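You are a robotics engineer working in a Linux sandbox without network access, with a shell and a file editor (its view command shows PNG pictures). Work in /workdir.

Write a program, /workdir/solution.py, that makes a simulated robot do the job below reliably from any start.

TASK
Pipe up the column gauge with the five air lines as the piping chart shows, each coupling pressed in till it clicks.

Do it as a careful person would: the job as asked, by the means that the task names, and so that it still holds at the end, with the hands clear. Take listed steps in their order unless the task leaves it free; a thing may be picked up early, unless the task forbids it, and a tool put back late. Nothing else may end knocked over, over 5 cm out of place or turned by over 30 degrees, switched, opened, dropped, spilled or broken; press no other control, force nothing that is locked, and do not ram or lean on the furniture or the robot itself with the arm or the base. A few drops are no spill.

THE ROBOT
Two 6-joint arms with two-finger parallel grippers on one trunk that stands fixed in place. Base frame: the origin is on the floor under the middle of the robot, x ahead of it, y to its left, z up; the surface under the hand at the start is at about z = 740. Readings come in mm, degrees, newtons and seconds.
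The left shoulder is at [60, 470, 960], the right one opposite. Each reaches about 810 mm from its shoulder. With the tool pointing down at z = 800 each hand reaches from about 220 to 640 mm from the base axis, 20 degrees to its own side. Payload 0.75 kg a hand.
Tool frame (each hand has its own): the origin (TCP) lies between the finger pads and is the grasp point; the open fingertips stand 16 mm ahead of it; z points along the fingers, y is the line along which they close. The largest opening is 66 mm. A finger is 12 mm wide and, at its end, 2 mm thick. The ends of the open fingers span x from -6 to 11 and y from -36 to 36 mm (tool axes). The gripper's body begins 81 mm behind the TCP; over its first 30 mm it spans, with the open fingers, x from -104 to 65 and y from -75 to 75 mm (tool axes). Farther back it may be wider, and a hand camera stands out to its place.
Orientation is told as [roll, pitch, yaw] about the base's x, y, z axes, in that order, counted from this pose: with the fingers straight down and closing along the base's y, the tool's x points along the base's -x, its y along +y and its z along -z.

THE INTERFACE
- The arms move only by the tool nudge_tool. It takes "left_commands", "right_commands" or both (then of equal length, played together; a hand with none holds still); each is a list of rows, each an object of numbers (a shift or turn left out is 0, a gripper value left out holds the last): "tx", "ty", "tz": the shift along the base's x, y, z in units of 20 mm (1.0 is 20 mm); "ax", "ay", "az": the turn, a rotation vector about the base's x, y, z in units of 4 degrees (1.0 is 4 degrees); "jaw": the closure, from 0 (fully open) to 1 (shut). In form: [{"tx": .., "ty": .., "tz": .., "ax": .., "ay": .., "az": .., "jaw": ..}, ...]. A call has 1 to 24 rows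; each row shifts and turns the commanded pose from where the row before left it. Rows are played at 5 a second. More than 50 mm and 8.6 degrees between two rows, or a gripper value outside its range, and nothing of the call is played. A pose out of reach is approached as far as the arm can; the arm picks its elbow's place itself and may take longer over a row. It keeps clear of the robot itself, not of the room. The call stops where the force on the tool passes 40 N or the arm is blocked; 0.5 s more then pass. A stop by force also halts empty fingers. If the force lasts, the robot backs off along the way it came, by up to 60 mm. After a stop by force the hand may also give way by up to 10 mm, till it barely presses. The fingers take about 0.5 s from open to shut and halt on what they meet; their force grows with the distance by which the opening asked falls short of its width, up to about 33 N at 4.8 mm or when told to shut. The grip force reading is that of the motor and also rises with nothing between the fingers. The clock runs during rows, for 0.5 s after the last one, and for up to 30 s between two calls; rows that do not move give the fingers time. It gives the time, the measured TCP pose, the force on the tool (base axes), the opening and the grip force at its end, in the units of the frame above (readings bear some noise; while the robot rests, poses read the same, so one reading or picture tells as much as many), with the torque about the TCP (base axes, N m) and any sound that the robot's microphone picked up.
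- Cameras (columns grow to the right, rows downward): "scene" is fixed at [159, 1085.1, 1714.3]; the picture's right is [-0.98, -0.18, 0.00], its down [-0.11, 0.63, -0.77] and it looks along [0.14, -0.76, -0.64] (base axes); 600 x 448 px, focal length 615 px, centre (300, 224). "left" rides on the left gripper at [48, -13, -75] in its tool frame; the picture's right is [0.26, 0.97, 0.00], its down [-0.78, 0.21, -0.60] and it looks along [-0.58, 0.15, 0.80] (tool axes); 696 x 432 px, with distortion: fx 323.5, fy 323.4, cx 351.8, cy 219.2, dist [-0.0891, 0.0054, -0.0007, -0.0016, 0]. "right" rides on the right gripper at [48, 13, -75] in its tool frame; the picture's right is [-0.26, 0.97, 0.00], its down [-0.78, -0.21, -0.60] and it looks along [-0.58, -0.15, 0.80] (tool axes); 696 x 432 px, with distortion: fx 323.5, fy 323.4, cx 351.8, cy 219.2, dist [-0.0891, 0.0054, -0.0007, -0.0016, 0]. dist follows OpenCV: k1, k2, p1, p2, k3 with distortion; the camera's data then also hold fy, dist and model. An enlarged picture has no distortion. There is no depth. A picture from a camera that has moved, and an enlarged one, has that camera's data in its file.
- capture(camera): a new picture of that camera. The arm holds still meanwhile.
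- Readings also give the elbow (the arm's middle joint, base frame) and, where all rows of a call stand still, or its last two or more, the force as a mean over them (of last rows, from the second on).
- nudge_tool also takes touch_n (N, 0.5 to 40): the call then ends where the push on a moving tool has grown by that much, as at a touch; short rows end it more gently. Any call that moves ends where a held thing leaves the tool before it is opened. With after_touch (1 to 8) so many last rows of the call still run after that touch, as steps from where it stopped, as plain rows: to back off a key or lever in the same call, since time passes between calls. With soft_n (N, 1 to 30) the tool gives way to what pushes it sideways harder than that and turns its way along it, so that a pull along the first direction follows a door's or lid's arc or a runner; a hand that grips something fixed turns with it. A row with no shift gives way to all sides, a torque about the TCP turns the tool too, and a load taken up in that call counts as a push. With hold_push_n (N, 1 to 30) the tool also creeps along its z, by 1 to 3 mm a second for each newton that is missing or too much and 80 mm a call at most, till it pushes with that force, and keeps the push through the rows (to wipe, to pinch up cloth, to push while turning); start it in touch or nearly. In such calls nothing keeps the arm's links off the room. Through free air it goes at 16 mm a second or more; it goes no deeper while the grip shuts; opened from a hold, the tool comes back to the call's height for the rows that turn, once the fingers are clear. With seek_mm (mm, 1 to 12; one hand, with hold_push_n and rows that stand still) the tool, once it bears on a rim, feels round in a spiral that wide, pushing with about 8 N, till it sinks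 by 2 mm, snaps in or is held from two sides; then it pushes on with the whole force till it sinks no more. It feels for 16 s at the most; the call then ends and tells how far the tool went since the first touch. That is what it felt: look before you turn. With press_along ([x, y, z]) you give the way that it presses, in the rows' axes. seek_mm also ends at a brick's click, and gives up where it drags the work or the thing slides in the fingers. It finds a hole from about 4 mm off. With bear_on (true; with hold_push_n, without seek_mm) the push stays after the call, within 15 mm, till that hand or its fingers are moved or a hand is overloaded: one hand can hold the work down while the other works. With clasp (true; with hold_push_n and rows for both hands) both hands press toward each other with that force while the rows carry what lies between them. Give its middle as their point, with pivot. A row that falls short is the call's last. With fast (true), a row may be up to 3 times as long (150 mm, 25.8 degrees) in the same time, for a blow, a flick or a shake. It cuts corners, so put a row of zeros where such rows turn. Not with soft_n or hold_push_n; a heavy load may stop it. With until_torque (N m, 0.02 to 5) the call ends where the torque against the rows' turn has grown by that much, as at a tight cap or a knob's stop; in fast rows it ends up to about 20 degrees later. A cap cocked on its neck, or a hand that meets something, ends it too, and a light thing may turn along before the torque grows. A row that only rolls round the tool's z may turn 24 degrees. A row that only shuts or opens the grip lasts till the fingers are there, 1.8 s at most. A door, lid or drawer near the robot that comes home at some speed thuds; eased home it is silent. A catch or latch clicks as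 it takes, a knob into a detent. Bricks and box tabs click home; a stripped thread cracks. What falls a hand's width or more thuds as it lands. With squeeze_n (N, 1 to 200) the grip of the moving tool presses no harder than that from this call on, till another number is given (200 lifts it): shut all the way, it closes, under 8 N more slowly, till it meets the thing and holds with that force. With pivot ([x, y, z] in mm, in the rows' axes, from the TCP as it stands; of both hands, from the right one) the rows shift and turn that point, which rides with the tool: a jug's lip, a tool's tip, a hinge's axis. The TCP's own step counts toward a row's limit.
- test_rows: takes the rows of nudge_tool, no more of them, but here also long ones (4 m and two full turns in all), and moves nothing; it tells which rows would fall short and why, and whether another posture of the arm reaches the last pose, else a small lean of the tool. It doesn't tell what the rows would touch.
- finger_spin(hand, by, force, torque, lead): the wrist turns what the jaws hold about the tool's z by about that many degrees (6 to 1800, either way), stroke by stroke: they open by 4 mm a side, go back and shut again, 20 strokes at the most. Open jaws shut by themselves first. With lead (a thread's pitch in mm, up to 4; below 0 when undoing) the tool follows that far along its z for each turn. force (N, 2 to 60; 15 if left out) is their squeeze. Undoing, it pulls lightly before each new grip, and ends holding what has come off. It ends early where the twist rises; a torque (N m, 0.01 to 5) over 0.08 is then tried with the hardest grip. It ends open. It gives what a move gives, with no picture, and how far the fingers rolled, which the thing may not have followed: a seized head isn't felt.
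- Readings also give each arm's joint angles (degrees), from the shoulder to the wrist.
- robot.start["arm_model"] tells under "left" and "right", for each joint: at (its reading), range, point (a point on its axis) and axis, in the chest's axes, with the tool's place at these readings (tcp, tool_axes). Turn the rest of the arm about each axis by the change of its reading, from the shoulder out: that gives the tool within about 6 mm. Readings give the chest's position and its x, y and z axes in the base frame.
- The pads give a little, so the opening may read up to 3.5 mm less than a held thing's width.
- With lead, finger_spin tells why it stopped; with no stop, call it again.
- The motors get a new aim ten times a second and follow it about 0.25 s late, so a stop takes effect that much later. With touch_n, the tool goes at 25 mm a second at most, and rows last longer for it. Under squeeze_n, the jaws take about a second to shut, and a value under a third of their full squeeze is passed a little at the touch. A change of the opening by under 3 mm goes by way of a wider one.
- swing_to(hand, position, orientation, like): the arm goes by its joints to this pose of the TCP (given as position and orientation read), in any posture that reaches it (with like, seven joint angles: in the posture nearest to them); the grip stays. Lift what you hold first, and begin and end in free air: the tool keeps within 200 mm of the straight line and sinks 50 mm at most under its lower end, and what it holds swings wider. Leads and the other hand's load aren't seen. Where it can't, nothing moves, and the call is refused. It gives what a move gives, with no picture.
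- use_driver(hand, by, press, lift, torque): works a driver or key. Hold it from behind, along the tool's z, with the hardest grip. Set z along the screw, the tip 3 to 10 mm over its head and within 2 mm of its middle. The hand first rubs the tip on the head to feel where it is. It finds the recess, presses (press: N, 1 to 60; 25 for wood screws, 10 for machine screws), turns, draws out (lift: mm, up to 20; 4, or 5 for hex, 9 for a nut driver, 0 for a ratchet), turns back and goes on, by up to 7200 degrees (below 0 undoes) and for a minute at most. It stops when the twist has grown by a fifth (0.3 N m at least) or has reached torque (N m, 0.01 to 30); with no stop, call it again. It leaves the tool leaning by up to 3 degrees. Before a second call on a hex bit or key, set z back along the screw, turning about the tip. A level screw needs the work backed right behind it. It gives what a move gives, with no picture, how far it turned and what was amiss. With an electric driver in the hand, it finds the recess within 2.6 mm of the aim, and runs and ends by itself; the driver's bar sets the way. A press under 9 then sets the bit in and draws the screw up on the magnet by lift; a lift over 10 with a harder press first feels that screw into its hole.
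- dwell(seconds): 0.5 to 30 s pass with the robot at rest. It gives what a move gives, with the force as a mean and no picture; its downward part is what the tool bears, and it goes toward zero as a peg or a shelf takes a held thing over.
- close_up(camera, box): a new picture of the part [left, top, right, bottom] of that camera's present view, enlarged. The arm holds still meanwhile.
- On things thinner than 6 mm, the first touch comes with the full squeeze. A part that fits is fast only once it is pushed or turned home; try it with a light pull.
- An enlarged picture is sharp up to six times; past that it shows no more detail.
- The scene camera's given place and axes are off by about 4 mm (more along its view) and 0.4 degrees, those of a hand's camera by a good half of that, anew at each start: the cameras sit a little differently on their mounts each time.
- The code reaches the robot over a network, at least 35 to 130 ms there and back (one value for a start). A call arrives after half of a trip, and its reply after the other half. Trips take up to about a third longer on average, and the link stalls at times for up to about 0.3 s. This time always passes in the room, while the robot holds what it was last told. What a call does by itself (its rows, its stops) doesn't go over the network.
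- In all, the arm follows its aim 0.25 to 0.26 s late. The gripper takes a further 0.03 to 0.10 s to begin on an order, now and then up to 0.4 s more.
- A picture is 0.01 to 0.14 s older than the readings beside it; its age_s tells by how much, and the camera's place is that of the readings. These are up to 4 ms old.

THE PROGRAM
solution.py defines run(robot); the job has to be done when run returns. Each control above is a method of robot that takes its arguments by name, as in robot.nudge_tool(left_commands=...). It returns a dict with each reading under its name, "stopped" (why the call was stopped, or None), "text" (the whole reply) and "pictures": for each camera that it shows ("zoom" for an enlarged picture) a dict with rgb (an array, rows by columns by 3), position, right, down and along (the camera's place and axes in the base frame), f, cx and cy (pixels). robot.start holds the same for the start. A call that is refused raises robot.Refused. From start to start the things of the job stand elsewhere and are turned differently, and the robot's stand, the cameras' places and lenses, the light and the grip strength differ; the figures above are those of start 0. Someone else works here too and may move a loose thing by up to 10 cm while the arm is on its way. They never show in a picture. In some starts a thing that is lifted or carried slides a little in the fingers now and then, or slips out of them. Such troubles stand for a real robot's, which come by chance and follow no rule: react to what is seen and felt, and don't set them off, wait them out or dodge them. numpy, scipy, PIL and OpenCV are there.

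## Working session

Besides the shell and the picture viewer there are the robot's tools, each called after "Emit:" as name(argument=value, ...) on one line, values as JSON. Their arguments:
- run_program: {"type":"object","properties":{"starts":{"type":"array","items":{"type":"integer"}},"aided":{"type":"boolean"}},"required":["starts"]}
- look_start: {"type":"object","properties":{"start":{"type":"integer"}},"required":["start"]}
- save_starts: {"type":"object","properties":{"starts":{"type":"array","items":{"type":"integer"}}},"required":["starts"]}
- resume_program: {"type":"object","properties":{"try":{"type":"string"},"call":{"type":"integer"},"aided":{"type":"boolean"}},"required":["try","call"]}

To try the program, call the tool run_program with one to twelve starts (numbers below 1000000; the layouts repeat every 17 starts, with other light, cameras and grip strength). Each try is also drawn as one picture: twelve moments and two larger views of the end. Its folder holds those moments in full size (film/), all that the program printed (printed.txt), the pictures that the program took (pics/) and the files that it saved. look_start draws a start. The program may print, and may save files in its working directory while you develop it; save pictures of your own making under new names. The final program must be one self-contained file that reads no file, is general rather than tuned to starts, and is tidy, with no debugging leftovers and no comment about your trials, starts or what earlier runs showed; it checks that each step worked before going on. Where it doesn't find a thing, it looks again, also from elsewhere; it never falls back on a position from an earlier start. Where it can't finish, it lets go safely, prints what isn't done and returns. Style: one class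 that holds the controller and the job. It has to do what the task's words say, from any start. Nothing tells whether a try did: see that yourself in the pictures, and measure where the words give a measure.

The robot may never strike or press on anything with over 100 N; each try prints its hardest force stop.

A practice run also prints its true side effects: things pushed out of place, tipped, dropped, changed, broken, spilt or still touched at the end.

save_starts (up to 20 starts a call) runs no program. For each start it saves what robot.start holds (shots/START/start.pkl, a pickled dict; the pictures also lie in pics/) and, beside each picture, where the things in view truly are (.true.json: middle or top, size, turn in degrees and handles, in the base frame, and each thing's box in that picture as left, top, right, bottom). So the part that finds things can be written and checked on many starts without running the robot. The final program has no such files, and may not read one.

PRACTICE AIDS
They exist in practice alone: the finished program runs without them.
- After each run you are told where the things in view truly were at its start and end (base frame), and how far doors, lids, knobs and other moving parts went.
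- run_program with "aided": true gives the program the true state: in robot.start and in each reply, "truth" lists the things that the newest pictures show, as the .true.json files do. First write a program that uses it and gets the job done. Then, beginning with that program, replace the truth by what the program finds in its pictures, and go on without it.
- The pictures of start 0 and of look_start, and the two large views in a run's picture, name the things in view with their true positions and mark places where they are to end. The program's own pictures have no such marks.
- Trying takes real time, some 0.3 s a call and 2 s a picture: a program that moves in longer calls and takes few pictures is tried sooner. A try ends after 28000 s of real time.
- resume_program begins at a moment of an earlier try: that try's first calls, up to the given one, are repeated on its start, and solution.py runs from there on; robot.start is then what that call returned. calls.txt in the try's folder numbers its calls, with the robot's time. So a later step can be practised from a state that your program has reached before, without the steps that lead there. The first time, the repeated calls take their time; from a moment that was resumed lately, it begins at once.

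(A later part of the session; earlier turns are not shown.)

```bash
cd /workdir && sed -n 646,1160p solution.py
```

```text
class GaugePiper:
    """Drives the two arms and does the job."""

    def __init__(self, robot):
        self.robot = robot
        self.reading = robot.start
        self.lens, self.mount = {}, {}
        for hand in SIDE:
            self.lens[hand] = make_view(robot.start["pictures"][hand])
            tcp, axes = self.pose(hand)
            self.mount[hand] = (self.lens[hand].p - tcp) @ axes, axes.T @ self.lens[hand].R
        self.eye = {hand: self.mount[hand][0] for hand in SIDE}     # where each camera really sits on its hand
        self.row_origin, self.row_axes = None, np.eye(3)
        self.camera_error = {hand: np.zeros(6) for hand in SIDE}    # turn and shift, high over the table
        self.port_offsets = {hand: {} for hand in SIDE}             # port -> where the hand found it instead
        self.loose, self.courses, self.strands, self.crossings = {}, {}, {}, []
        self.seated = {}                                            # port -> colour
        self.moves = {colour: [] for colour in CHART}               # where it was laid since it was last plugged
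        self.missed_grips, self.missed_ports = [], []
        self.unlatched = {}                                         # port -> the step that left its coupling so
        self.held = NOMINAL_HOLD
        self.clicked = self.popped = False

    # ------------------------------------------------------------------------------------------ moving

    def call(self, name, **arguments):
        reply = getattr(self.robot, name)(**arguments)
        if "left_position" in reply:
            self.reading = reply
        heard = str(reply.get("heard", ""))
        self.clicked |= "snap" in heard or "click" in heard
        self.popped |= "pop" in heard
        if "left the tool" in str(reply.get("stopped")):
            print("What the hand held has slipped from its fingers.")
        return reply

    def pose(self, hand):
        turned = Rotation.from_euler("xyz", self.reading[hand + "_orientation"], degrees=True).as_matrix()
        return np.array(self.reading[hand + "_position"], float), turned @ np.diag([-1.0, 1, -1])

    def opening(self, hand):
        return self.reading[hand + "_grip_width"]

    def holds(self, hand):
        return 9 < self.opening(hand) < 14.2

    def play(self, paths, step=40, opening=None, rest=0, **options):
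        """Move hands through poses, counted from where they are measured to be. False if stopped."""
        rows = {}
        for hand, path in paths.items():
            rows[hand] = []
            for (p, R), (q, S) in zip([self.pose(hand)] + path, path):
                shift, swing = q - p, turn_of(S @ R.T)
                count = int(np.ceil(max(norm(shift) / step, norm(swing) / 8.4, 1)))
                rows[hand] += [row_of(shift / count, swing / count)] * count
        count = max(map(len, rows.values())) + rest
        jaw = {} if opening is None else {"jaw": 1 - opening / FULL_OPENING}
        rows = {hand: [{**row, **jaw} for row in own + [{}] * (count - len(own))] for hand, own in rows.items()}
        for first in range(0, count, 24):
            commands = {hand + "_commands": own[first:first + 24] for hand, own in rows.items()}
            if self.call("nudge_tool", **commands, **options)["stopped"]:
                return False
        return True

    def move(self, hand, tcp, axes=None, **options):
        return self.play({hand: [(tcp, self.pose(hand)[1] if axes is None else axes)]}, **options)

    def shift(self, hand, by, **options):
        return self.move(hand, self.pose(hand)[0] + by, **options)

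    def set_fingers(self, hand, opening):
        self.call("nudge_tool", **{hand + "_commands": [{"jaw": 1 - opening / FULL_OPENING}]})

    def felt(self, hand, *rows):
        """The mean force on the tool once it has come to rest after these rows."""
        reply = self.call("nudge_tool", **{hand + "_commands": [*rows, {}, {}, {}]})
        return np.array(reply.get(hand + "_mean force", reply[hand + "_contact_force"]), float)

    def bear(self, hand, point, force, wanted):
        """Change the force on a point of the tool toward a wanted one, by flexing the soft joints."""
        tcp, axes = self.pose(hand)
        base, elbow, wrist = shoulder(hand), np.array(self.reading[hand + "_elbow"]), tcp - HAND_LENGTH * axes[:, 2]
        across = unit(np.cross(UP, wrist - base))
        forearm = unit(wrist - elbow)
        joints = np.array([UP, across, across, forearm, unit(np.cross(forearm, axes[:, 2])), axes[:, 2]])
        pivots = np.array([base, base, elbow, wrist, wrist, wrist])
        flex = np.cross(joints, tcp + axes @ point - pivots) @ (force - wanted) * 0.8e-3 / JOINT_STIFFNESS
        shift, swing = flex @ np.cross(joints, tcp - pivots), np.degrees(flex @ joints)
        share = 8 / max(norm(shift), 8)
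        return self.felt(hand, row_of(share * shift, share * swing))

    def come_down(self, hand, tcp, axes, heights, within=0.8, **options):
        """Lower the tool over a point in stages; each stage makes up for what the soft joints left."""
        for height in heights:
            if not self.move(hand, tcp + height * UP, axes, step=12, **options):
                return False
        for _ in range(4):
            miss = tcp + heights[-1] * UP - self.pose(hand)[0]
            if norm(miss[:2]) < within and abs(miss[2]) < 3:
                break
            if not self.move(hand, self.pose(hand)[0] + miss * [1, 1, 0.5], axes, **options):
                break
        return norm((tcp - self.pose(hand)[0])[:2]) < 4

    def route(self, hand, tcp, yaw, lean, tether=None):
        """The shortest way to a pose that suits the wrist; the hand turns upright if it has to."""
        start, axes = self.pose(hand)
        yaw0, lean0 = yaw_and_lean(axes)
        hubs = []
        for share in (0, 0.5, 1):
            out = (start + share * (tcp - start) - shoulder(hand)) * [1, 1, 0]
            hub = shoulder(hand) + unit(out) * np.clip(norm(out), 290, 500)
            hub[2] = max(start[2] + share * (tcp[2] - start[2]), CARRY_Z)
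            if self.row_origin is not None:
                hub -= self.row_axes[:, 0] * max(self.from_row(hub)[0] + 110, 0)
            hubs.append(hub)
        best = (np.inf, None)
        for swing in (wrap(yaw - yaw0), wrap(yaw - yaw0) - np.copysign(360, wrap(yaw - yaw0))):
            ways = [[]] + [[(*hub, yaw0, 0), (*hub, yaw0 + swing, 0)] for hub in hubs]
            ways += [[(*hubs[0], yaw0, 0), (*hubs[2], yaw0 + swing, 0)]]
            for way in ways:
                corners = np.array([(*start, yaw0, lean0), *way, (*tcp, yaw0 + swing, lean)])
                counts = [2 + int(max(norm(leg[:3]) / 35, norm(leg[3:]) / 8)) for leg in np.diff(corners, axis=0)]
                steps = np.concatenate([np.linspace(a, b, n)[1:] for a, b, n in zip(corners, corners[1:], counts)])
                path = [(s[:3], tool_axes(*s[3:])) for s in steps]
                best = min(best, (self.route_cost(hand, path, tether), path), key=lambda pair: pair[0])
        return best[1]

    def route_cost(self, hand, path, tether):
        cost, before = len(path), None
        for tcp, axes in path:
            now = posture(hand, tcp, axes)
            if now is None:
                cost += 200
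                continue
            if before and max(abs(now.roll - before.roll), abs(now.spin - before.spin)) > 50:
                cost += 1000
            cost += 0.5 * max(18 - now.bend, 0) + 300 * self.collides(tcp, axes)
            if tether:
                cost += max(norm(tcp - tether[0]) - tether[1], 0)
            before = now
        return cost

    def travel(self, hand, tcp, yaw, lean, tether=None, **options):
        done = self.play({hand: self.route(hand, tcp, yaw, lean, tether)}, rest=1, **options)
        p, R = self.pose(hand)
        return done and norm(p - tcp) < 45 and norm(turn_of(R @ tool_axes(yaw, lean).T)) < 10

    def rise(self, hand, z=CARRY_Z, **options):
        tcp = self.pose(hand)[0]
        return tcp[2] > z - 10 or self.shift(hand, (z - tcp[2]) * UP, **{"step": 20, **options})

    def park(self, hand):
        self.travel(hand, np.array([300, 430 * SIDE[hand], 1080]), 180, 0)

    # ------------------------------------------------------------------------------------------ looking

    def calibrate(self, hand):
        """Learn from the outline of the open fingers where the hand's camera really sits."""
        for _ in range(2):
            self.set_fingers(hand, FULL_OPENING)
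            view = make_view(self.call("capture", camera=hand)["pictures"][hand])
            groups = along_sight(view, *self.pose(hand), range(-9, 10, 3))
            fit = best_fit(view, finger_outline, groups, 8, FINGER_LEEWAY)
            if fit.share > 0.75:
                self.eye[hand] = (view.p - fit.p) @ fit.R
                return
            self.shift(hand, [-40, 60 * SIDE[hand], 0], rest=2)

    def picture(self, hand, box, error=np.zeros(6)):
        """An enlarged picture, with the tool's pose and the fingers as they stand in it."""
        view = make_view(self.call("close_up", camera=hand, box=[float(b) for b in box])["pictures"]["zoom"])
        offset, mounted = self.mount[hand]
        view.tcp = view.p - view.R @ mounted.T @ offset + error[3:]
        view.R = turn(error[:3]) @ view.R
        view.axes = view.R @ mounted.T
        view.p = view.tcp + view.axes @ self.eye[hand]
        view.fingers = [view.tcp + finger_points(self.opening(hand), side) @ view.axes.T for side in (1, -1)]
        return view

    def picture_of(self, hand, points):
        lens, (tcp, axes) = self.lens[hand], self.pose(hand)
        lens.p, lens.R = tcp + axes @ self.eye[hand], axes @ self.mount[hand][1]
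        pixels, size = project(lens, points), np.array(lens.rgb.shape[1::-1])
        half = size / 2 * np.clip(1.12 * np.max(np.ptp(pixels, axis=0) / size), 1 / 6, 0.98)
        middle = np.clip((pixels.min(0) + pixels.max(0)) / 2, half, size - half)
        return self.picture(hand, np.r_[middle - half, middle + half])

    def look_down(self, x, y, apart=270):
        """Pictures of a strip across the table, from both hands, in the part of the view clear of the fingers."""
        paths = {}
        for hand, side in SIDE.items():
            eye = np.array([np.clip(x - 170, 215, 390), y + side * apart, TABLE_Z + 430])
            tilt = 22.5 + bearing([eye[2] - TABLE_Z, x - eye[0]])
            offset, mounted = self.mount[hand]
            camera = turn([0, -tilt, 0]) @ np.array([[0, 1, 0], [1, 0, 0], [0, 0, -1]])
            axes = turn(-self.camera_error[hand][:3]) @ camera @ mounted.T
            tcp = eye - axes @ offset
            paths[hand] = self.route(hand, tcp, *yaw_and_lean(axes))[:-1] + [(tcp, axes)]
        self.play(paths)
        self.play({hand: [] for hand in SIDE}, opening=0, rest=3)
        height, width = self.lens["left"].rgb.shape[:2]
        boxes = [[left * width, 0, (left + 0.475) * width, 0.475 * height] for left in (0.07, 0.455)]
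        return [(hand, self.picture(hand, box, self.camera_error[hand])) for hand in SIDE for box in boxes]

    def find_ports(self):
        """Place the row of ports and, with it, learn how each hand's camera is off."""
        sightings = {hand: [] for hand in SIDE}
        for attempt, (ahead, apart) in enumerate(((520, 230), (620, 230), (570, 330), (440, 230), (700, 180))):
            for hand, view in self.look_down(ahead, 0, apart):
                sightings[hand] += [(view, nut) for nut in find_nuts(top_view(view, NUT_Z))]
            matched = {hand: [(*seen[k], port) for k, port in match_row([nut for _, nut in seen])]
                       for hand, seen in sightings.items()}
            if min(len({port for _, _, port in found}) for found in matched.values()) < (6 if attempt < 2 else 4):
                continue

            def misses(x):
                errors = x[3:].reshape(2, 6)
                terms = [x[2:3] / 2, (errors / [3.5, 3.5, 3.5, 6, 6, 6]).ravel()]
                for error, found in zip(errors, matched.values()):
                    for view, nut, port in found:
                        eye = view.tcp + error[3:] + turn(error[:3]) @ (view.p - view.tcp)
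                        ray = turn(error[:3]) @ (nut - view.p)
                        spot = eye + ray * (NUT_Z - eye[2]) / ray[2]
                        terms.append((spot - PORTS[port] * level(x[2] + 90))[:2] / 2 - x[:2] / 2)
                return np.concatenate(terms)

            first = np.median([nut[:2] - [0, PORTS[port]] for found in matched.values() for _, nut, port in found], 0)
            fit = least_squares(misses, np.r_[first, np.zeros(13)], loss="soft_l1")
            if np.median(np.abs(fit.fun[13:])) < 2 and np.abs(fit.fun[:13]).max() < 3.5:
                self.row_origin, self.row_axes = np.r_[fit.x[:2], NUT_Z], turn([0, 0, fit.x[2]])
                self.camera_error = dict(zip(SIDE, fit.x[3:].reshape(2, 6)))
                return True
        return False

    def check_seated(self):
        """Look along the row of ports, after a pop from several sides: an open socket has lost its coupling."""
        for apart in (230, 160, 320):
            for _, view in self.look_down(*(self.row_origin[:2] + [0, 30]), apart):
                for nut, port in product(find_nuts(top_view(view, NUT_Z), 0.65), PORTS):
                    if port in self.seated and norm(nut - self.port(port)) < 20:
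                        print(f"The {self.seated.pop(port)} line has come out of port {port} again.")
                        self.unlatched.pop(port, None)
                        self.popped = False
            if not self.popped:
                break

    def free_ports(self, colour):
        return [port for port in CHART[colour] if port not in self.seated]

    def survey(self, again=0):
        """Find the loose couplings and the hoses; each time it is done again, from somewhat elsewhere."""
        nudge = 35 * np.array([np.sin(2.4 * again), 2 * np.sin(1.3 * again)])
        tops = [top_view(view, LYING_Z) for ahead in (-85, -225)
                for _, view in self.look_down(*(self.row_origin[:2] + [ahead, 30] + nudge))]
        self.read_table(tops)

    def read_table(self, tops):
        """Keep the likeliest couplings in these top views, as many of each line as are still to be plugged."""
        untouched = [colour for colour in CHART if len(self.free_ports(colour)) == 2]
        whole = join_tops(tops, self.row_origin[:2] + [-320, -600], (290, 1240), untouched)
        found = []
        for top in tops:
            for colour in filter(self.free_ports, CHART):
                for end in find_couplings(top, colour):
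                    end.score *= 1 - 0.3 * ramp(norm((end.p - top.eye)[:2]), 250, 500)
                    found.append(end)
        self.loose = {colour: [] for colour in CHART}
        found.sort(key=lambda end: -end.score * (1 if end.score > 0.8 else 0.5**len(self.misses_at(end))))
        for end in found:
            x, y, _ = self.from_row(end.p)
            new = all(norm(end.p - other.p) > (35 if other.colour == end.colour else 9) for other in self.ends())
            if (new and TABLE_FRONT - 20 < x < BLOCK_FRONT + 10 and abs(y - 20) < 600
                    and len(self.loose[end.colour]) < len(self.free_ports(end.colour))):
                self.loose[end.colour].append(end)
        self.read_hoses(whole)

    def read_hoses(self, whole):
        """Follow each unfinished line, and see which lies on which and how much room each coupling has."""
        courses = {}
        for colour in filter(self.free_ports, CHART):
            tips = [self.port(port)[:2] for port in CHART[colour] if port in self.seated]
            tips = hose_tips(whole, colour, tips + [(end.p - 17 * level(end.yaw))[:2] for end in self.loose[colour]])
            if len(tips) == 2:
                courses[colour] = trace_hose(whole, colour, tips)
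        self.crossings = find_crossings(whole, courses, self.loose)
        self.courses = {colour: course + whole.corner for colour, course in courses.items()}
        self.strands = find_strands(whole)
        for colour, course in self.courses.items():
            self.strands[colour] = self.strands[colour][cdist(self.strands[colour], course).min(1) < 7]
        if "black" not in courses:
            self.strands["black"] = np.zeros((0, 2))
        for end in self.ends():
            body = end.p[:2] + patch(range(-20, 10, 2), (-6, -2, 2, 6)) @ turn([0, 0, -end.yaw])[:2, :2]
            self.strands[end.colour] = np.r_[self.strands[end.colour], body]
        for end in self.ends():
            end.clearance = clearance(self.strands, end.colour, end.p, end.yaw)

    def ends(self):
        return [end for ends in self.loose.values() for end in ends]

    def misses_at(self, end):
        """The hands that have failed to take this coupling where it lies."""
        return [hand for colour, p, hand in self.missed_grips if colour == end.colour and norm(p - end.p) < 30]

    # ------------------------------------------------------------------------------------------ planning

    def port(self, name):
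        return self.row_origin + PORTS[name] * self.row_axes[:, 1]

    def from_row(self, points):
        return (points - self.row_origin) @ self.row_axes

    def collides(self, tcp, axes):
        """Whether the hand would meet the blocks, a seated coupling or what stands behind the ports."""
        if self.row_origin is None:
            return False
        x, y, z = self.from_row(tcp + HAND @ axes.T).T
        tops = np.select([x > 70, x > 32, x > BLOCK_FRONT - 6], [250, 75, 2], -np.inf)
        tops[(np.abs(y - 30) > 430) & (x < 70)] = -np.inf
        for port in self.seated:
            tops[np.hypot(x, y - PORTS[port]) < 20] = 34
        return bool(np.any(z < tops))

    def plan_grip(self, hand, centre, yaw, lean=GRIP_LEAN, skews=(0, 6, -6, 12, -12, 17, -17), tilt=0):
        """How this hand can grip a lying coupling, or None."""
        for skew in skews:
            grip = SimpleNamespace(skew=skew, lean=lean, tilt=tilt)
            tcp, axes = grip_pose(centre, yaw, grip)
            low, high = posture(hand, tcp, axes), posture(hand, tcp + 90 * UP, axes)
            if (low and high and low.twist < 166 and abs(low.spin - high.spin) < 50
                    and not self.collides(tcp - 0.9 * tilt * self.row_axes[:, 0], axes)):
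                strain = 0.4 * max(low.reach - 560, 0) + max(15 - min(low.bend, high.bend), 0)
                grip.cost = abs(wrap(2 * skew)) / 2 + tilt + strain
                return grip
        return None

    def plan_plug(self, hand, port):
        """The tool's yaw for pressing a coupling into this port and how far ahead the hand lines up, or None."""
        best = None
        for azimuth in range(-60, 61, 5):
            yaw = bearing(self.row_axes[:, 0]) + 180 + azimuth
            axes = tool_axes(yaw, GRIP_LEAN - 90)
            tcp = self.port(port) + 28 * UP - 10 * level(yaw + 180)
            there = posture(hand, tcp, axes)
            if not there or self.collides(tcp, axes):
                continue
            misses = sum(miss[:2] == (port, hand) and abs(wrap(miss[2] - yaw)) < 15 for miss in self.missed_ports)
            for ahead in (130, 100, 70):
                before = posture(hand, tcp + 50 * UP - ahead * self.row_axes[:, 0], axes)
                if before and before.reach > 230 and abs(there.spin - before.spin) < 60:
                    cost = (0.15 * abs(azimuth) + 0.6 * max(38 - there.bend, 0) + 0.5 * max(20 - before.bend, 0)
                            + 0.3 * max(there.reach - 550, 0) + 0.5 * max(abs(there.spin) - 155, 0)
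                            + 0.1 * (130 - ahead) + 12 * misses)
                    if best is None or cost < best.cost:
                        best = SimpleNamespace(yaw=yaw, ahead=ahead, cost=cost)
                    break
        return best

    def readiness(self, centre, yaw, ports, plugs):
        """The cost of taking a coupling from such a place straight to one of these ports; inf if no hand can."""
        costs = [np.inf]
        for hand in SIDE:
            ways = [plugs[hand, port].cost for port in ports if plugs[hand, port]]
            grip = ways and self.plan_grip(hand, centre, yaw)
            if grip:
                costs.append(grip.cost + min(ways))
        return min(costs)

    def spots(self):
        """Places on the table, well away from its edges and from the blocks."""
        return [self.row_origin + self.row_axes @ [x, y, LYING_Z - NUT_Z]
                for x in range(TABLE_FRONT + 45, -100, 35) for y in range(-490, 531, 40)]

    def prospect(self, colour, place, port, far_port, plugs):
        """How well the far end will lie once the first is in its port: the hose turns it and pushes it outward."""
        out = (place - self.port(port)) * [1, 1, 0]
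        pushed = self.port(port) + unit(out) * (LINE_LENGTH[colour] - ARCH)
        brink = norm(out) < LINE_LENGTH[colour] - 150 and self.from_row(pushed)[0] < TABLE_FRONT + 25
        cramped = ramp(self.from_row(place)[0], BLOCK_FRONT - 60, BLOCK_FRONT - 30)
        return min(self.readiness(place, bearing(out), [far_port], plugs), 40) + 80 * brink + 40 * cramped

    def plan_drag(self, hand, far, port, far_port, plugs):
        """Where the first end has to be carried on its way, so that the far end comes to lie well: (cost, place)."""
        length = LINE_LENGTH[far.colour]
        best = (np.inf, None)
        if norm((far.p - self.port(port))[:2]) < length - 60:
            best = (0.6 * self.prospect(far.colour, far.p, port, far_port, plugs), None)
        span = np.sqrt(length**2 - (CARRY_Z - LYING_Z)**2)
        for spot in self.spots():
            pull = norm(far.p - spot) - span
            lands, yaw = spot + span * unit(far.p - spot), bearing(far.p - spot)
            if pull < 20 or norm((lands - self.port(port))[:2]) > length - 90 or self.from_row(lands)[0] > -85:
                continue
            way = spot + (CARRY_Z - LYING_Z) * UP
            if 8 + pull / 25 < best[0] and posture(hand, way, tool_axes(yaw + 180, 0)):
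                cost = (8 + pull / 25 + 0.6 * self.prospect(far.colour, lands, port, far_port, plugs)
                        + 4 * min(clutter(self.strands, far.colour, lands, 30), 4)
                        + 0.03 * max(self.from_row(way)[0] + 170, 0))
                best = min(best, (cost, SimpleNamespace(p=way, yaw=yaw + 180)), key=lambda pair: pair[0])
        return best

    def anchor(self, end):
        """Where the rest of a line is seated or lies, and how far from there this end is best laid down."""
        length, tether = LINE_LENGTH[end.colour], self.tether(end.colour)
        others = [other.p for other in self.loose[end.colour] if other is not end]
        if tether or others:
            return (tether[0], tether[1] - ARCH) if tether else (others[0], length - 30)
        tip = np.r_[self.courses.get(end.colour, [end.p[:2]])[-1], LYING_Z]
        return tip, min(norm(end.p - tip) + 40, length)

    def overhang(self, colour, first, second):
        """How far a line with its ends at these places may bow out over the table's edge, and so slide off."""
        chord = norm(first - second)
        bow = np.sqrt(3 / 8 * chord * max(LINE_LENGTH[colour] - chord, 0))
        return max(TABLE_FRONT + 30 + bow - self.from_row((first + second) / 2)[0], 0)

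    def plan_lay_down(self, hand, end, grip, plugs):
        """A clear place to which this hand can move a coupling and from which it can be plugged: (cost, place)."""
        free, tether = self.free_ports(end.colour), self.tether(end.colour)
        source, stretch = self.anchor(end)
        margin = 150 if len(self.loose[end.colour]) < len(free) == 2 else min(1.5 * end.tail, 130)
        best = (np.inf, None)
        for spot in self.spots():
            if norm(spot - end.p) < 45 + end.tail or tether and norm(spot - source) > tether[1] - 30:
                continue
            cost = (norm(spot - end.p) / 40 + 0.05 * max(min(norm(spot - self.port(port)) for port in free) - 200, 0)
                    + 15 * sum(norm(spot - tried) < 50 for tried in self.moves[end.colour])
                    + 0.3 * max(TABLE_FRONT + margin - self.from_row(spot)[0], 0))
            if not tether:
                cost += self.overhang(end.colour, spot, source)
            natural = bearing(spot - source)
            cost += 0.15 * max(stretch - norm(spot - source), 0) + 0.3 * max(abs(wrap(natural - end.yaw)) - 90, 0)
            for twist in (0, 20, -20) if end.tail else (0, 30, -30, 60, -60):
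                held = spot - end.tail * level(natural + twist)
                ahead = self.from_row(held)[0]
                if cost + abs(twist) / 10 > best[0] or not TABLE_FRONT + 30 < ahead < BLOCK_FRONT - 40:
                    continue
                there = self.plan_grip(hand, held, natural + twist, grip.lean, [grip.skew])
                if there:
                    yaws = natural + twist / 3 + np.array([-18, 18])
                    unready = np.mean([min(self.readiness(spot, yaw, free, plugs), 70) for yaw in yaws])
                    crowding = 8 * min(clutter(self.strands, end.colour, spot, 35), 6)
                    total = cost + abs(twist) / 10 + there.cost + unready + crowding
                    place = SimpleNamespace(p=spot, held=held, yaw=natural + twist, unready=unready)
                    best = min(best, (total, place), key=lambda pair: pair[0])
                    break
        return best

    def tether(self, colour):
        """The seated end of a line and how far from it the other end may be carried, or None."""
        for port in CHART[colour]:
            if port in self.seated:
                return self.port(port) + 30 * UP, LINE_LENGTH[colour] - 50
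        return None

    def trouble(self, hand, end):
        """How badly a coupling lies: among other lines, poorly seen, or missed before."""
        misses = self.misses_at(end)
        crowding = 80 if end.clearance < 5 else 40 * ramp(end.clearance, 13, 8)
        return crowding + 20 * len(misses) + 15 * misses.count(hand) + 120 * max(0.55 - end.score, 0)

    def depth(self, colour):
        """Lines are taken from the top of the heap, so that none drags another along or is woven into it."""
        above = [upper for upper, lower in self.crossings if lower == colour]
        avoidable = any((colour, upper) not in self.crossings for upper in above)
        return (45 if len(self.free_ports(colour)) == 2 else 80) * min(len(above), 2) + 30 * avoidable

    def hindrance(self, colour, port, far):
        """How much the hose would be in the way afterwards: slack on the table, or a loop across free ports."""
        if len(self.free_ports(colour)) == 1:
            right, left = sorted(PORTS[name] for name in CHART[colour])
            return 18 * sum(right < PORTS[name] < left for name in PORTS if name not in self.seated)
        slack = LINE_LENGTH[colour] - norm((far.p - self.port(port))[:2]) if far else 0
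        return 10 + 0.25 * max(slack - 130, 0) + 0.03 * max(-PORTS[port], 0)

    def plugging_steps(self, hand, end, plugs):
        grip, free = self.plan_grip(hand, end.p, end.yaw), self.free_ports(end.colour)
        far = next((other for other in self.loose[end.colour] if other is not end), None)
        for port in free:
            if not grip or not plugs[hand, port]:
                continue
            cost, drag = 0, None
            if len(free) == 2:
                far_port = free[1 - free.index(port)]
                cost, drag = self.plan_drag(hand, far, port, far_port, plugs) if far else (60, None)
                cost += 25 * bool(far and (end.p - far.p) @ (self.port(port) - self.port(far_port)) < 0)
            cost += self.trouble(hand, end) + grip.cost + 0.5 * plugs[hand, port].cost
            cost += 15 * sum(miss[0] == port for miss in self.missed_ports)
            rank = self.depth(end.colour) + self.hindrance(end.colour, port, far)
            yield SimpleNamespace(cost=cost, rank=rank, hand=hand, end=end, grip=grip, port=port,
                                  plan=plugs[hand, port], drag=drag)

    def moving_steps(self, hand, end, plugs):
        """A coupling may be moved with any grip; among lines, by a block or after a miss an upright one is surest."""
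        upright = (0, 18, GRIP_LEAN, -15)
        leans = upright if self.misses_at(end) or end.clearance < 11 or end.tail else (GRIP_LEAN, 18, 0, -15)
        free = self.free_ports(end.colour)
        lone = len(self.loose[end.colour]) < len(free) == 2
        unready = np.inf if end.tail else self.readiness(end.p, end.yaw, free, plugs) + self.trouble(hand, end)
        for about in (0, 180):
            for tilt, lean in (*product([0], leans), *product([GRIP_TILT], upright)):
                grip = self.plan_grip(hand, end.p, end.yaw, lean, about + np.array([0, 10, -10]), tilt)
                cost, spot = self.plan_lay_down(hand, end, grip, plugs) if grip else (np.inf, None)
                if spot:
                    needless = max(lone, ramp(unready, 25, 15), 0.6 * ramp(unready - spot.unready, 20, 0))
                    cost = 45 + 0.7 * self.trouble(hand, end) + grip.cost + 0.5 * cost + about / 20 + 60 * needless
                    rank = 0.5 * self.depth(end.colour) + 15 * len(self.moves[end.colour])
                    yield SimpleNamespace(cost=cost, rank=rank, hand=hand, end=end, grip=grip, port=None, spot=spot)
                    break

    def hose_grips(self, colour):
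        """Places on a hose by which its far end can be fetched; each stands in for a coupling with that tail."""
        course = self.courses.get(colour, np.zeros((0, 2)))
        start = ARCH - 20 if self.tether(colour) else 17
```

```bash
cd /workdir && sed -n 1160,1657p solution.py
```

```text
        start = ARCH - 20 if self.tether(colour) else 17
        for k in range(len(course) - 25, 10, -25):
            along = start + np.linalg.norm(np.diff(course[:k:5], axis=0), axis=1).sum()
            p, yaw = np.r_[course[k], LYING_Z], bearing(course[k + 10] - course[k - 10])
            tail = max(LINE_LENGTH[colour] - along, 40)
            if TABLE_FRONT + 20 < self.from_row(p)[0] < BLOCK_FRONT - 30 and along > 2.4 * start and tail < 260:
                yield SimpleNamespace(colour=colour, p=p, yaw=yaw, tail=tail, score=0.5 - tail / 800,
                                      clearance=clearance(self.strands, colour, p, yaw) - 4)

    def choose(self):
        """The next step: plug a coupling that lies well, else move one to a better place, if need be by its hose."""
        plugs = {(hand, port): self.plan_plug(hand, port) for hand in SIDE for port in PORTS}

        def steps_of(kind, ends):
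            return [step for end in ends for hand in SIDE for step in kind(hand, end, plugs) if step.cost < np.inf]

        steps = steps_of(self.plugging_steps, self.ends())
        if not any(step.cost + self.depth(step.end.colour) < 45 for step in steps):
            steps += steps_of(self.moving_steps, self.ends())
            for colour in filter(self.free_ports, CHART):
                if not any(step.end.colour == colour and len(self.misses_at(step.end)) < 3 for step in steps):
                    steps += steps_of(self.moving_steps, self.hose_grips(colour))
        return min(steps, key=lambda step: step.cost + step.rank, default=None)

    # ------------------------------------------------------------------------------------------ handling

    def locate_lying(self, hand, end):
        """Find a coupling anew, from over the place where it was seen; None if it is gone."""
        view = self.picture_of(hand, end.p + 67 * STAR[[0, 1, 3, 4]])
        top = top_view(view, end.p[2])
        found = [other for other in find_couplings(top, end.colour) if norm(other.p - end.p) < 65]
        if not found:
            return None
        best = max(found, key=lambda other: other.score - 0.003 * norm(other.p - end.p))
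        return best if fit_lying(view, best, range(-14, 15, 7), 3) or best.score > 0.5 else None

    def approach(self, hand, end, grip):
        tcp, axes = grip_pose(end.p, end.yaw, grip)
        over = np.r_[tcp[:2] - 1.8 * grip.tilt * self.row_axes[:2, 0], CARRY_Z - 20]
        ahead = [60 if grip.tilt else 0, 0, 0]
        return (self.travel(hand, over - ahead, end.yaw + grip.skew, grip.lean, opening=FULL_OPENING)
                and (not grip.tilt or self.move(hand, over, axes, rest=1)))

    def hover(self, hand, end, grip):
        """Bring the open fingers close over a lying coupling. Gives the tool's pose for gripping it, or None."""
        for _ in range(3):
            if not self.approach(hand, end, grip):
                return None
            planned, end = end, self.locate_lying(hand, end)
            if end and norm((end.p - planned.p)[:2]) < 35 and abs(wrap(end.yaw - planned.yaw)) < 20:
                break
            if not (end and self.plan_grip(hand, end.p, end.yaw, grip.lean, [grip.skew], grip.tilt)):
                return None
        tcp, axes = grip_pose(end.p, end.yaw, grip)
        self.move(hand, tcp + 55 * UP, axes, opening=LOOK_OPENING)
        self.come_down(hand, tcp, axes, (42, 32) if grip.tilt else (35, 22), within=2.5, touch_n=18)
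        if norm((self.pose(hand)[0] - tcp)[:2]) > 12:
            return None
        view = self.picture_of(hand, end.p + 34 * STAR[[0, 1, 3, 4]])
        if not fit_lying(view, end, (-4, 0, 4), 8):
            fit_lying(view, end, (-10, -5, 0, 5, 10), 17)
        return grip_pose(end.p, end.yaw, grip)

    def pick(self, hand, end, grip):
        """Grip a lying coupling, sliding the fingers down close beside it, and lift it. True if it is held."""
        goal = self.hover(hand, end, grip)
        if not goal:
            return False
        tcp, axes = goal
        if grip.tilt and len(self.misses_at(end)) % 2:      # no room behind it: pull it clear by its hose first
            self.rake(hand, tcp - 30 * level(end.yaw) + 12 * self.row_axes[:, 0] - 3 * UP, axes, 0)
            return False
        if grip.tilt:
            tcp = self.rake(hand, tcp, axes, WIDE_OPENING)
        elif not (self.move(hand, tcp + 18 * UP, axes, opening=PICK_OPENING, rest=1)
                  and self.come_down(hand, tcp, axes, (13, 8), within=1.2, touch_n=15)):
            return False
        self.set_fingers(hand, SNUG_OPENING)
        for touch in (6, 11):
            self.move(hand, tcp - 5 * UP, axes, step=5, touch_n=touch)
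            if self.pose(hand)[0][2] < tcp[2] + 3:
                break
        if self.pose(hand)[0][2] > tcp[2] + 7:
            return False
        self.set_fingers(hand, 0)
        return self.holds(hand) and self.rise(hand, step=15) and self.holds(hand)

    def rake(self, hand, tcp, axes, opening):
        """Slide the fingers down a block's front and draw what lies there away from it. Gives the new place."""
        front = -self.row_axes[:, 0]
        self.come_down(hand, tcp + 14 * front, axes, (30, 20), within=2.5, opening=opening)
        for ahead, height in ((10, 15), (7, 13), (4, 12), (2, 11)):
            if not self.move(hand, tcp + ahead * front + height * UP, touch_n=8):
                break
        for touch in (7, 10, 13):
            self.shift(hand, (tcp[2] - 2 - self.pose(hand)[0][2]) * UP, step=5, touch_n=touch)
            if self.pose(hand)[0][2] < tcp[2] + 4:
                break
        self.shift(hand, 35 * front, step=6)
        return np.r_[self.pose(hand)[0][:2], tcp[2]]

    def pick_hose(self, hand, end, grip):
        """Grip a hose where it lies on the table. True if the fingers have shut on nothing thicker."""
        if not self.approach(hand, end, grip):
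            return False
        place = end.p
        for height in (45, 30):
            top = top_view(self.picture_of(hand, place + 45 * STAR[[0, 1, 3, 4]]), TABLE_Z + 3)
            points = find_strands(top)[end.colour]
            if len(points) < 10:
                return False
            nearest = points[cdist(points, [place[:2]]).argmin()]
            place = np.r_[points[cdist(points, [nearest])[:, 0] < 8].mean(0), LYING_Z]
            tcp, axes = grip_pose(place, end.yaw, grip)
            if norm(place - end.p) > 40 or not self.come_down(hand, tcp, axes, (height + 10, height), within=2):
                return False
        self.set_fingers(hand, WIDE_OPENING)
        self.come_down(hand, tcp, axes, (18,), touch_n=10)
        for touch in (6, 9):
            self.move(hand, tcp - 18 * UP, axes, step=5, touch_n=touch)
        self.set_fingers(hand, 0)
        return self.opening(hand) < HOSE_OPENING

    def swing_hose(self, hand, end, spot, grip):
        """Lift a gripped hose till its tail hangs free, swing it over the table and lower it there, all gently."""
        (start, start_axes), (tcp, axes) = self.pose(hand), grip_pose(spot.held, spot.yaw, grip)
        lift, tether = np.clip(end.tail + 15, 120, 250) * UP, self.tether(end.colour)
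        for p, R in ((start + lift, start_axes), (tcp + lift, axes), (tcp + 25 * UP, axes)):
            if tether:
                out = p - tether[0]
                room = np.sqrt(max((tether[1] - end.tail - 20)**2 - out[2]**2, 120**2))
                p[:2] -= out[:2] * max(1 - room / norm(out[:2]), 0)
            if not self.move(hand, p, R, step=15, touch_n=20):
                break
        self.set_fingers(hand, FULL_OPENING)
        self.shift(hand, 130 * UP, step=15, touch_n=20)

    def lay_down(self, hand, spot, grip, tether):
        tcp, axes = grip_pose(spot.held, spot.yaw, variant(grip, tilt=0))
        if self.travel(hand, np.r_[tcp[:2], CARRY_Z], spot.yaw + grip.skew, grip.lean, tether, step=30):
            self.move(hand, tcp + 25 * UP, axes, step=20)
        else:
            tcp[:2] = self.pose(hand)[0][:2]
        if self.holds(hand):
            self.move(hand, tcp - 10 * UP, step=5, touch_n=6)

    def measure_held(self, hand):
        """See how the coupling sits in the fingers. False if it can't be pressed in like that."""
        tcp, axes = self.pose(hand)
        nominal, middle = NOMINAL_HOLD[1], np.array([0, 0, 11.6])
        frame = np.r_[middle + 31 * nominal[:, 2] + 9 * STAR, middle - 4 * nominal[:, 2] + 7 * STAR]
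        view = self.picture_of(hand, tcp + frame @ axes.T)
        swivels = [view.axes @ nominal @ turn([0, swivel, 0]) for swivel in range(-18, 19, 6)]
        fits = []
        for back in (GRIP_BACK, 0):
            places = [view.tcp + z * view.axes[:, 2] for z in range(5, 18, 3)]
            groups = [[(place + back * R[:, 2], R) for R in swivels] for place in places]
            fits.append(fit_coupling(view, groups, 7))
            if fits[0].share > 0.6:
                break
        fit = max(fits, key=lambda fit: fit.share)
        held = (fit.p - view.tcp) @ view.axes, view.axes.T @ fit.R
        if fit.share > 0.45:
            self.held = held
        return fit.share > 0.5 and norm(turn_of(nominal.T @ held[1])) < 18

    def nose(self):
        """The tip of the held coupling, in the tool frame."""
        return self.held[0] + HALF_LENGTH * self.held[1][:, 2]

    def locate_port(self, hand, guess, span):
        """Look at a port's nut: where the nose has to go, how level things seem to lean, if a hose is in the way."""
        tcp, axes = self.pose(hand)
        points = guess.p - 3 * UP + (10 + span) * STAR
        if span < 8:
            points = np.r_[points, tcp + axes @ self.held[0] + 5 * STAR]
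        view = self.picture_of(hand, points)
        if span < 8:
            before = view.tcp + view.axes @ self.held[0], view.axes @ self.held[1]
            fit = fit_outline(view, coupling_outline, before, HELD_LEEWAY)
            if fit.share > 0.45:
                self.held = (fit.p - view.tcp) @ view.axes, view.axes.T @ fit.R
            elif not self.measure_held(hand):
                return None
        nut = fit_nut(view, guess.p, guess.leaning @ self.row_axes, span)
        if nut.share < 0.55 or norm(nut.p - guess.p) > 1.3 * span + 5:
            return None
        leaning = nut.R @ self.row_axes.T
        tip = view.tcp + view.axes @ self.nose()
        covered = span < 20 and hose_at_nut(view, nut, tip)
        # A poor fit is unsure of the distance, so along the line of sight it is weighed against the guess.
        ray, doubt = unit(nut.p - view.p), 0.5 + 7 * max(0.88 - nut.share, 0)
        place = nut.p + ray * ((guess.p - nut.p) @ ray) * doubt**2 / (doubt**2 + guess.doubt**2 + 2.5)
        return SimpleNamespace(p=tip + (place - tip) @ leaning, leaning=leaning, doubt=doubt, covered=covered > 0.62)

    def aim(self, hand, place, leaning):
        """The tool's pose with the nose's tip at a place and the coupling upright."""
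        axes = self.pose(hand)[1]
        axes = turn(np.degrees(np.cross(axes @ self.held[1][:, 2], -leaning[:, 2]))) @ axes
        return place - axes @ self.nose(), axes

    def line_up(self, hand, port, plan, tether=None):
        over = self.port(port) - plan.ahead * self.row_axes[:, 0] + 80 * UP
        return self.travel(hand, over, plan.yaw, GRIP_LEAN - 90, tether, step=30)

    def sightings(self, hand, port, plan, span):
        """Look for a port's nut from three sides in turn, near where this hand found the nearest other port."""
        known = self.port_offsets[hand]
        place = self.port(port) + (known[min(known, key=lambda other: abs(PORTS[other] - PORTS[port]))] if known else 0)
        frame = np.array([level(plan.yaw), level(plan.yaw + 90), UP]).T
        for stand in ((18 + span, 16, 24), (18 + span, -16, 24), (span, 0, 30)):
            if not self.move(hand, *self.aim(hand, place + frame @ stand, np.eye(3)), step=25, rest=2):
                return
            seen = self.locate_port(hand, SimpleNamespace(p=place, leaning=np.eye(3), doubt=span), span)
            if seen:
                yield seen

    def sight_port(self, hand, port, plan):
        return next(self.sightings(hand, port, plan, 15), None)

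    def align(self, hand):
        """Learn how far off the hand is in the posture for pressing, at a port that can't be taken for another."""
        offsets, self.held = self.port_offsets[hand], NOMINAL_HOLD
        for port in LONE_PORTS[hand]:
            plan = self.plan_plug(hand, port)
            if offsets or port in self.seated or not (plan and self.line_up(hand, port, plan)):
                continue
            for seen in self.sightings(hand, port, plan, 35):
                offsets[port] = seen.p - self.port(port)
                again = self.sight_port(hand, port, plan)
                if again:
                    offsets[port] = again.p - self.port(port)
                    break
                offsets.clear()
            self.line_up(hand, port, plan)

    def plug(self, step):
        """Carry the held coupling to its port, coming from the front, and press it in. True if it stays there."""
        hand, port = step.hand, step.port
        sweeps, presses, tried = 0, 0, any(miss[0] == port for miss in self.missed_ports)
        for _ in range(3):
            if not (self.line_up(hand, port, step.plan, self.tether(step.end.colour)) and self.holds(hand)):
                return False
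            seen = self.measure_held(hand) and self.sight_port(hand, port, step.plan)
            if seen:
                break
            self.missed_ports.append((port, hand, step.plan.yaw))
            self.rise(hand, TABLE_Z + 115)
            step.plan = self.plan_plug(hand, port)
        while seen and presses < 4:
            over = self.come_down(hand, *self.aim(hand, seen.p, seen.leaning), (18, 11), within=2.5)
            if not (over and self.holds(hand)):
                return False
            hidden = (seen.covered or presses) and sweeps < 3 and variant(seen, covered=True)
            seen = self.locate_port(hand, seen, 5) or hidden or self.sight_port(hand, port, step.plan)
            if not seen or seen.covered and sweeps >= 3 and not tried:
                return False
            if seen.covered and sweeps < 3 or presses > sweeps + 1:
                self.sweep(hand, seen, (-1)**sweeps * SIDE[hand])
                sweeps += 1
            elif self.press_in(step, seen):
                self.port_offsets[hand][port] = seen.p - self.port(port)
                return True
            elif not (self.holds(hand) and self.measure_held(hand)):
                return False
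            else:
                presses += 1
        return False

    def sweep(self, hand, seen, side):
        """Draw the nose past the nut, toward the front and then across, to push off a hose that lies on it."""
        for stroke in ([(17, 18), (-38, 18)], [(-19, 22), (-19, -23)]):
            start, stop = seen.p + (np.array(stroke) * [1, side]) @ self.row_axes[:, :2].T
            self.come_down(hand, *self.aim(hand, start, seen.leaning), (18, 6, -3), within=2, touch_n=12)
            self.move(hand, *self.aim(hand, stop - 3 * UP, seen.leaning), step=8)
            self.shift(hand, 22 * UP, step=10)

    def press_in(self, step, seen):
        """Press the coupling in by the grip and then, if it hasn't clicked, by its collar. True if it is in."""
        hand = step.hand
        mouth, axes = self.aim(hand, seen.p, seen.leaning)
        self.clicked = False
        entered = self.insert(hand, mouth, axes)
        if self.clicked:
            return True
        if not entered or self.holds(hand) and not self.in_socket(hand, seen):
            for _ in range(3):                              # the soft joints may swallow most of a pull
                if self.pose(hand)[0][2] < mouth[2] + 3:
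                    self.move(hand, mouth + 15 * UP, step=6)
            if not entered or self.holds(hand) and self.pose(hand)[0][2] > mouth[2]:
                return False
        collar = mouth + (axes @ (self.nose() - FINGER_CORNER)) @ seen.leaning + (2 * HALF_LENGTH - 9) * UP
        step.stand = SimpleNamespace(collar=collar, axes=axes, leaning=seen.leaning, onward=-level(step.plan.yaw))
        return self.finish(step)

    def finish(self, step):
        """Push home a coupling that stands in its socket; if it won't click, draw it out. True if it stays there."""
        hand, stand = step.hand, step.stand
        for overlap, hardest in ((3, 24), (6, 30), (4, 30)):
            self.locate_collar(hand, stand)
            self.push_home(hand, stand.collar + overlap * stand.onward, stand.axes, hardest)
            if self.clicked:
                return True
        if self.draw_out(hand, stand) or not self.locate_collar(hand, stand):
            return False
        self.unlatched[step.port] = step
        return True

    def insert(self, hand, mouth, axes):
        """Lower the nose into the socket, feeling round for it if need be, and press. False if it didn't enter."""
        def sunk():
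            return mouth[2] - self.pose(hand)[0][2]

        self.come_down(hand, mouth, axes, (7, 4))
        force = idle = self.felt(hand)
        for _ in range(12):
            if self.clicked or sunk() > 5.5 or force[2] > idle[2] + 7:
                break
            if force[2] < idle[2] + 2.5:
                aside = (mouth - self.pose(hand)[0]) * [1, 1, 0] * (sunk() < 0)
                force = self.felt(hand, row_of(aside - 2 * UP, 0 * UP))
            else:
                force = self.bear(hand, self.nose(), force, np.r_[idle[:2], force[2] + 2])
        if -2.3 < sunk() < 4.5 and not self.clicked:
            self.call("nudge_tool", **{hand + "_commands": [{}] * 3}, press_along=[0, 0, -1], hold_push_n=9, seek_mm=4)
            force = self.felt(hand)
        entered = sunk() > 4.5 and norm((mouth - self.pose(hand)[0])[:2]) < 6.5
        self.press(hand, self.nose(), force, idle, GRIP_PUSH if entered else 0, 16 - sunk())
        return entered

    def press(self, hand, point, force, idle, hardest, deepest):
        """Press down ever harder, with no force sideways, till it clicks; then ease off."""
        start = self.pose(hand)[0]
        for _ in range(16):
            went = self.pose(hand)[0] - start
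            if self.clicked or force[2] > hardest or -went[2] > deepest or norm(went[:2]) > 5:
                break
            force = self.bear(hand, point, force, np.r_[idle[:2] / 2, force[2] + 4])
        for _ in range(3):
            if norm(force - idle) > 5:
                force = self.bear(hand, point, force, idle)

    def in_socket(self, hand, seen):
        """Whether the held coupling stands upright in the socket, deep enough to stay when it is let go."""
        self.measure_held(hand)
        tcp, axes = self.pose(hand)
        tip, tilt = tcp + axes @ self.nose() - seen.p, np.degrees(norm((axes @ self.held[1][:, 2] @ seen.leaning)[:2]))
        return norm(tip[:2]) < 7 and tip[2] < -5 and tilt < 12

    def locate_collar(self, hand, stand):
        """Look from over it at a coupling that stands in a socket, and note where its collar is. False if not seen."""
        self.set_fingers(hand, WIDE_OPENING)
        self.come_down(hand, stand.collar, stand.axes, (12, 7), within=3)
        tcp, axes = self.pose(hand)
        middle = tcp + axes @ FINGER_CORNER + stand.leaning @ (stand.collar - tcp - HALF_LENGTH * UP)
        view = self.picture_of(hand, middle + np.r_[13 * STAR + 16 * UP, 13 * STAR - 12 * UP])
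        upright = stand.leaning @ np.diag([1, -1, -1])
        fit = fit_coupling(view, along_sight(view, middle, upright, (-8, -4, 0, 4, 8)), 9)
        corner = view.tcp + view.axes @ FINGER_CORNER
        collar = view.tcp + (fit.p - HALF_LENGTH * fit.R[:, 2] - corner) @ stand.leaning
        if fit.share > 0.5:
            stand.collar = collar
        return fit.share > 0.4

    def push_home(self, hand, collar, axes, hardest):
        """Push on the back of the collar, with a finger on each side of the hose; this can't slide as a grip does."""
        self.come_down(hand, collar, axes, (7,))
        self.set_fingers(hand, HOSE_OPENING)
        self.come_down(hand, collar, axes, (3,))
        force = idle = self.felt(hand)
        for _ in range(8):
            miss = collar - self.pose(hand)[0]
            if self.clicked or force[2] > idle[2] + 5 or miss[2] > 6:
                break
            force = self.felt(hand, row_of(miss * [0.5, 0.5, 0] - 2.5 * UP, 0 * UP))
        self.press(hand, FINGER_CORNER, force, idle, hardest, 10)

    def draw_out(self, hand, stand):
        """Take hold of a coupling that stands in its socket and lift it out. True if it is free in the fingers."""
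        self.locate_collar(hand, stand)
        tcp = stand.collar + 3 * stand.onward - 22 * UP
        self.come_down(hand, tcp, stand.axes, (14, 6, 0), within=1.5)
        self.set_fingers(hand, 0)
        for _ in range(2):
            if self.holds(hand):
                self.move(hand, tcp + 24 * UP, step=6)
        if self.holds(hand) and self.pose(hand)[0][2] > tcp[2] + 16:
            return True
        self.move(hand, tcp + 2 * UP, step=6, touch_n=10)
        return False

    def let_go(self, hand):
        """Open the fingers and draw them back along their length, out from under any hose."""
        self.set_fingers(hand, 30)
        axes = self.pose(hand)[1]
        self.shift(hand, -45 * axes[:, 2], step=15)
        self.shift(hand, -45 * axes[:, 2], step=25)
        self.rise(hand)

    def put_back(self, hand, end, grip):
        """Lay a coupling that couldn't be plugged on the table again."""
        self.rise(hand, TABLE_Z + 115)
        ahead = self.from_row(self.pose(hand)[0])[0]
        self.shift(hand, -self.row_axes[:, 0] * max(ahead + 100, 0), step=25)
        if self.holds(hand):
            plugs = {(other, port): self.plan_plug(other, port) for other in SIDE for port in CHART[end.colour]}
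            spot = self.plan_lay_down(hand, end, grip, plugs)[1] or variant(end, held=end.p)
            self.lay_down(hand, spot, grip, self.tether(end.colour))

    def set_down(self, hand):
        """Lay whatever the hand holds on the table in front of the blocks, and let go."""
        self.rise(hand)
        tcp, axes = self.pose(hand)
        tcp -= self.row_axes[:, 0] * max(self.from_row(tcp)[0] + 150, 0)
        self.travel(hand, tcp, yaw_and_lean(axes)[0], 0)
        self.shift(hand, (TABLE_Z - tcp[2]) * UP, step=5, touch_n=6)
        self.let_go(hand)

    def conclude(self, step, plugged):
        if plugged:
            self.seated[step.port], self.moves[step.end.colour] = step.end.colour, []
        else:
            self.missed_ports.append((step.port, step.hand, step.plan.yaw))
            if self.holds(step.hand):
                self.put_back(step.hand, step.end, step.grip)

    def carry_out(self, step):
        hand, end, tether = step.hand, step.end, self.tether(step.end.colour)
        self.park(OTHER[hand])
        if step.port and not self.port_offsets[hand]:
            self.align(hand)
        if not (self.pick_hose if end.tail else self.pick)(hand, end, step.grip):
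            self.missed_grips.append((end.colour, end.p, hand))
        elif step.port is None:
            self.moves[end.colour].append(step.spot.p)
            if end.tail:
                self.swing_hose(hand, end, step.spot, step.grip)
                return
            self.lay_down(hand, step.spot, step.grip, tether)
        else:
            if step.drag:
                self.travel(hand, step.drag.p, step.drag.yaw, 0, step=25)
            self.conclude(step, self.holds(hand) and self.plug(step))
        self.let_go(hand)

    def latch(self, port):
        """Go back to a coupling that stuck in its socket; what was caught under it may be gone by now."""
        step = self.unlatched.pop(port)
        hand, self.clicked = step.hand, False
        del self.seated[port]
        self.park(OTHER[hand])
        self.set_fingers(hand, LOOK_OPENING)
        self.line_up(hand, port, step.plan)
        self.move(hand, step.stand.collar + 12 * UP, step.stand.axes, step=15)
        self.conclude(step, self.finish(step) or self.holds(hand) and self.plug(step))
        self.let_go(hand)

    # ------------------------------------------------------------------------------------------ the job

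    def progress(self):
        return len(self.seated) - len(self.unlatched)

    def pipe_up(self):
        fruitless = 0
        while self.progress() < len(PORTS) and fruitless < 10:
            before = self.progress()
            self.survey(fruitless)
            step = self.choose()
            if step:
                self.carry_out(step)
            elif self.unlatched:
                self.latch(next(iter(self.unlatched)))
            if self.popped or self.progress() == len(PORTS):
                self.check_seated()
            fruitless = 0 if self.progress() > before else fruitless + 1

    def run(self):
        try:
            for hand in SIDE:
                self.calibrate(hand)
            if self.find_ports():
                self.pipe_up()
            else:
                print("The row of ports was not found.")
        except self.robot.Refused as refusal:
            print(f"The robot refused a call: {refusal}")
            for hand in filter(self.holds, SIDE):
                self.set_down(hand)
        for hand in SIDE:
            self.park(hand)
        for port in self.unlatched:
            print(f"Not done: the coupling in port {port} has not clicked.")
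        for colour in filter(self.free_ports, CHART):
            print(f"Not done: the {colour} line is not in port {' or '.join(self.free_ports(colour))}.")


def run(robot):
    GaugePiper(robot).run()
```

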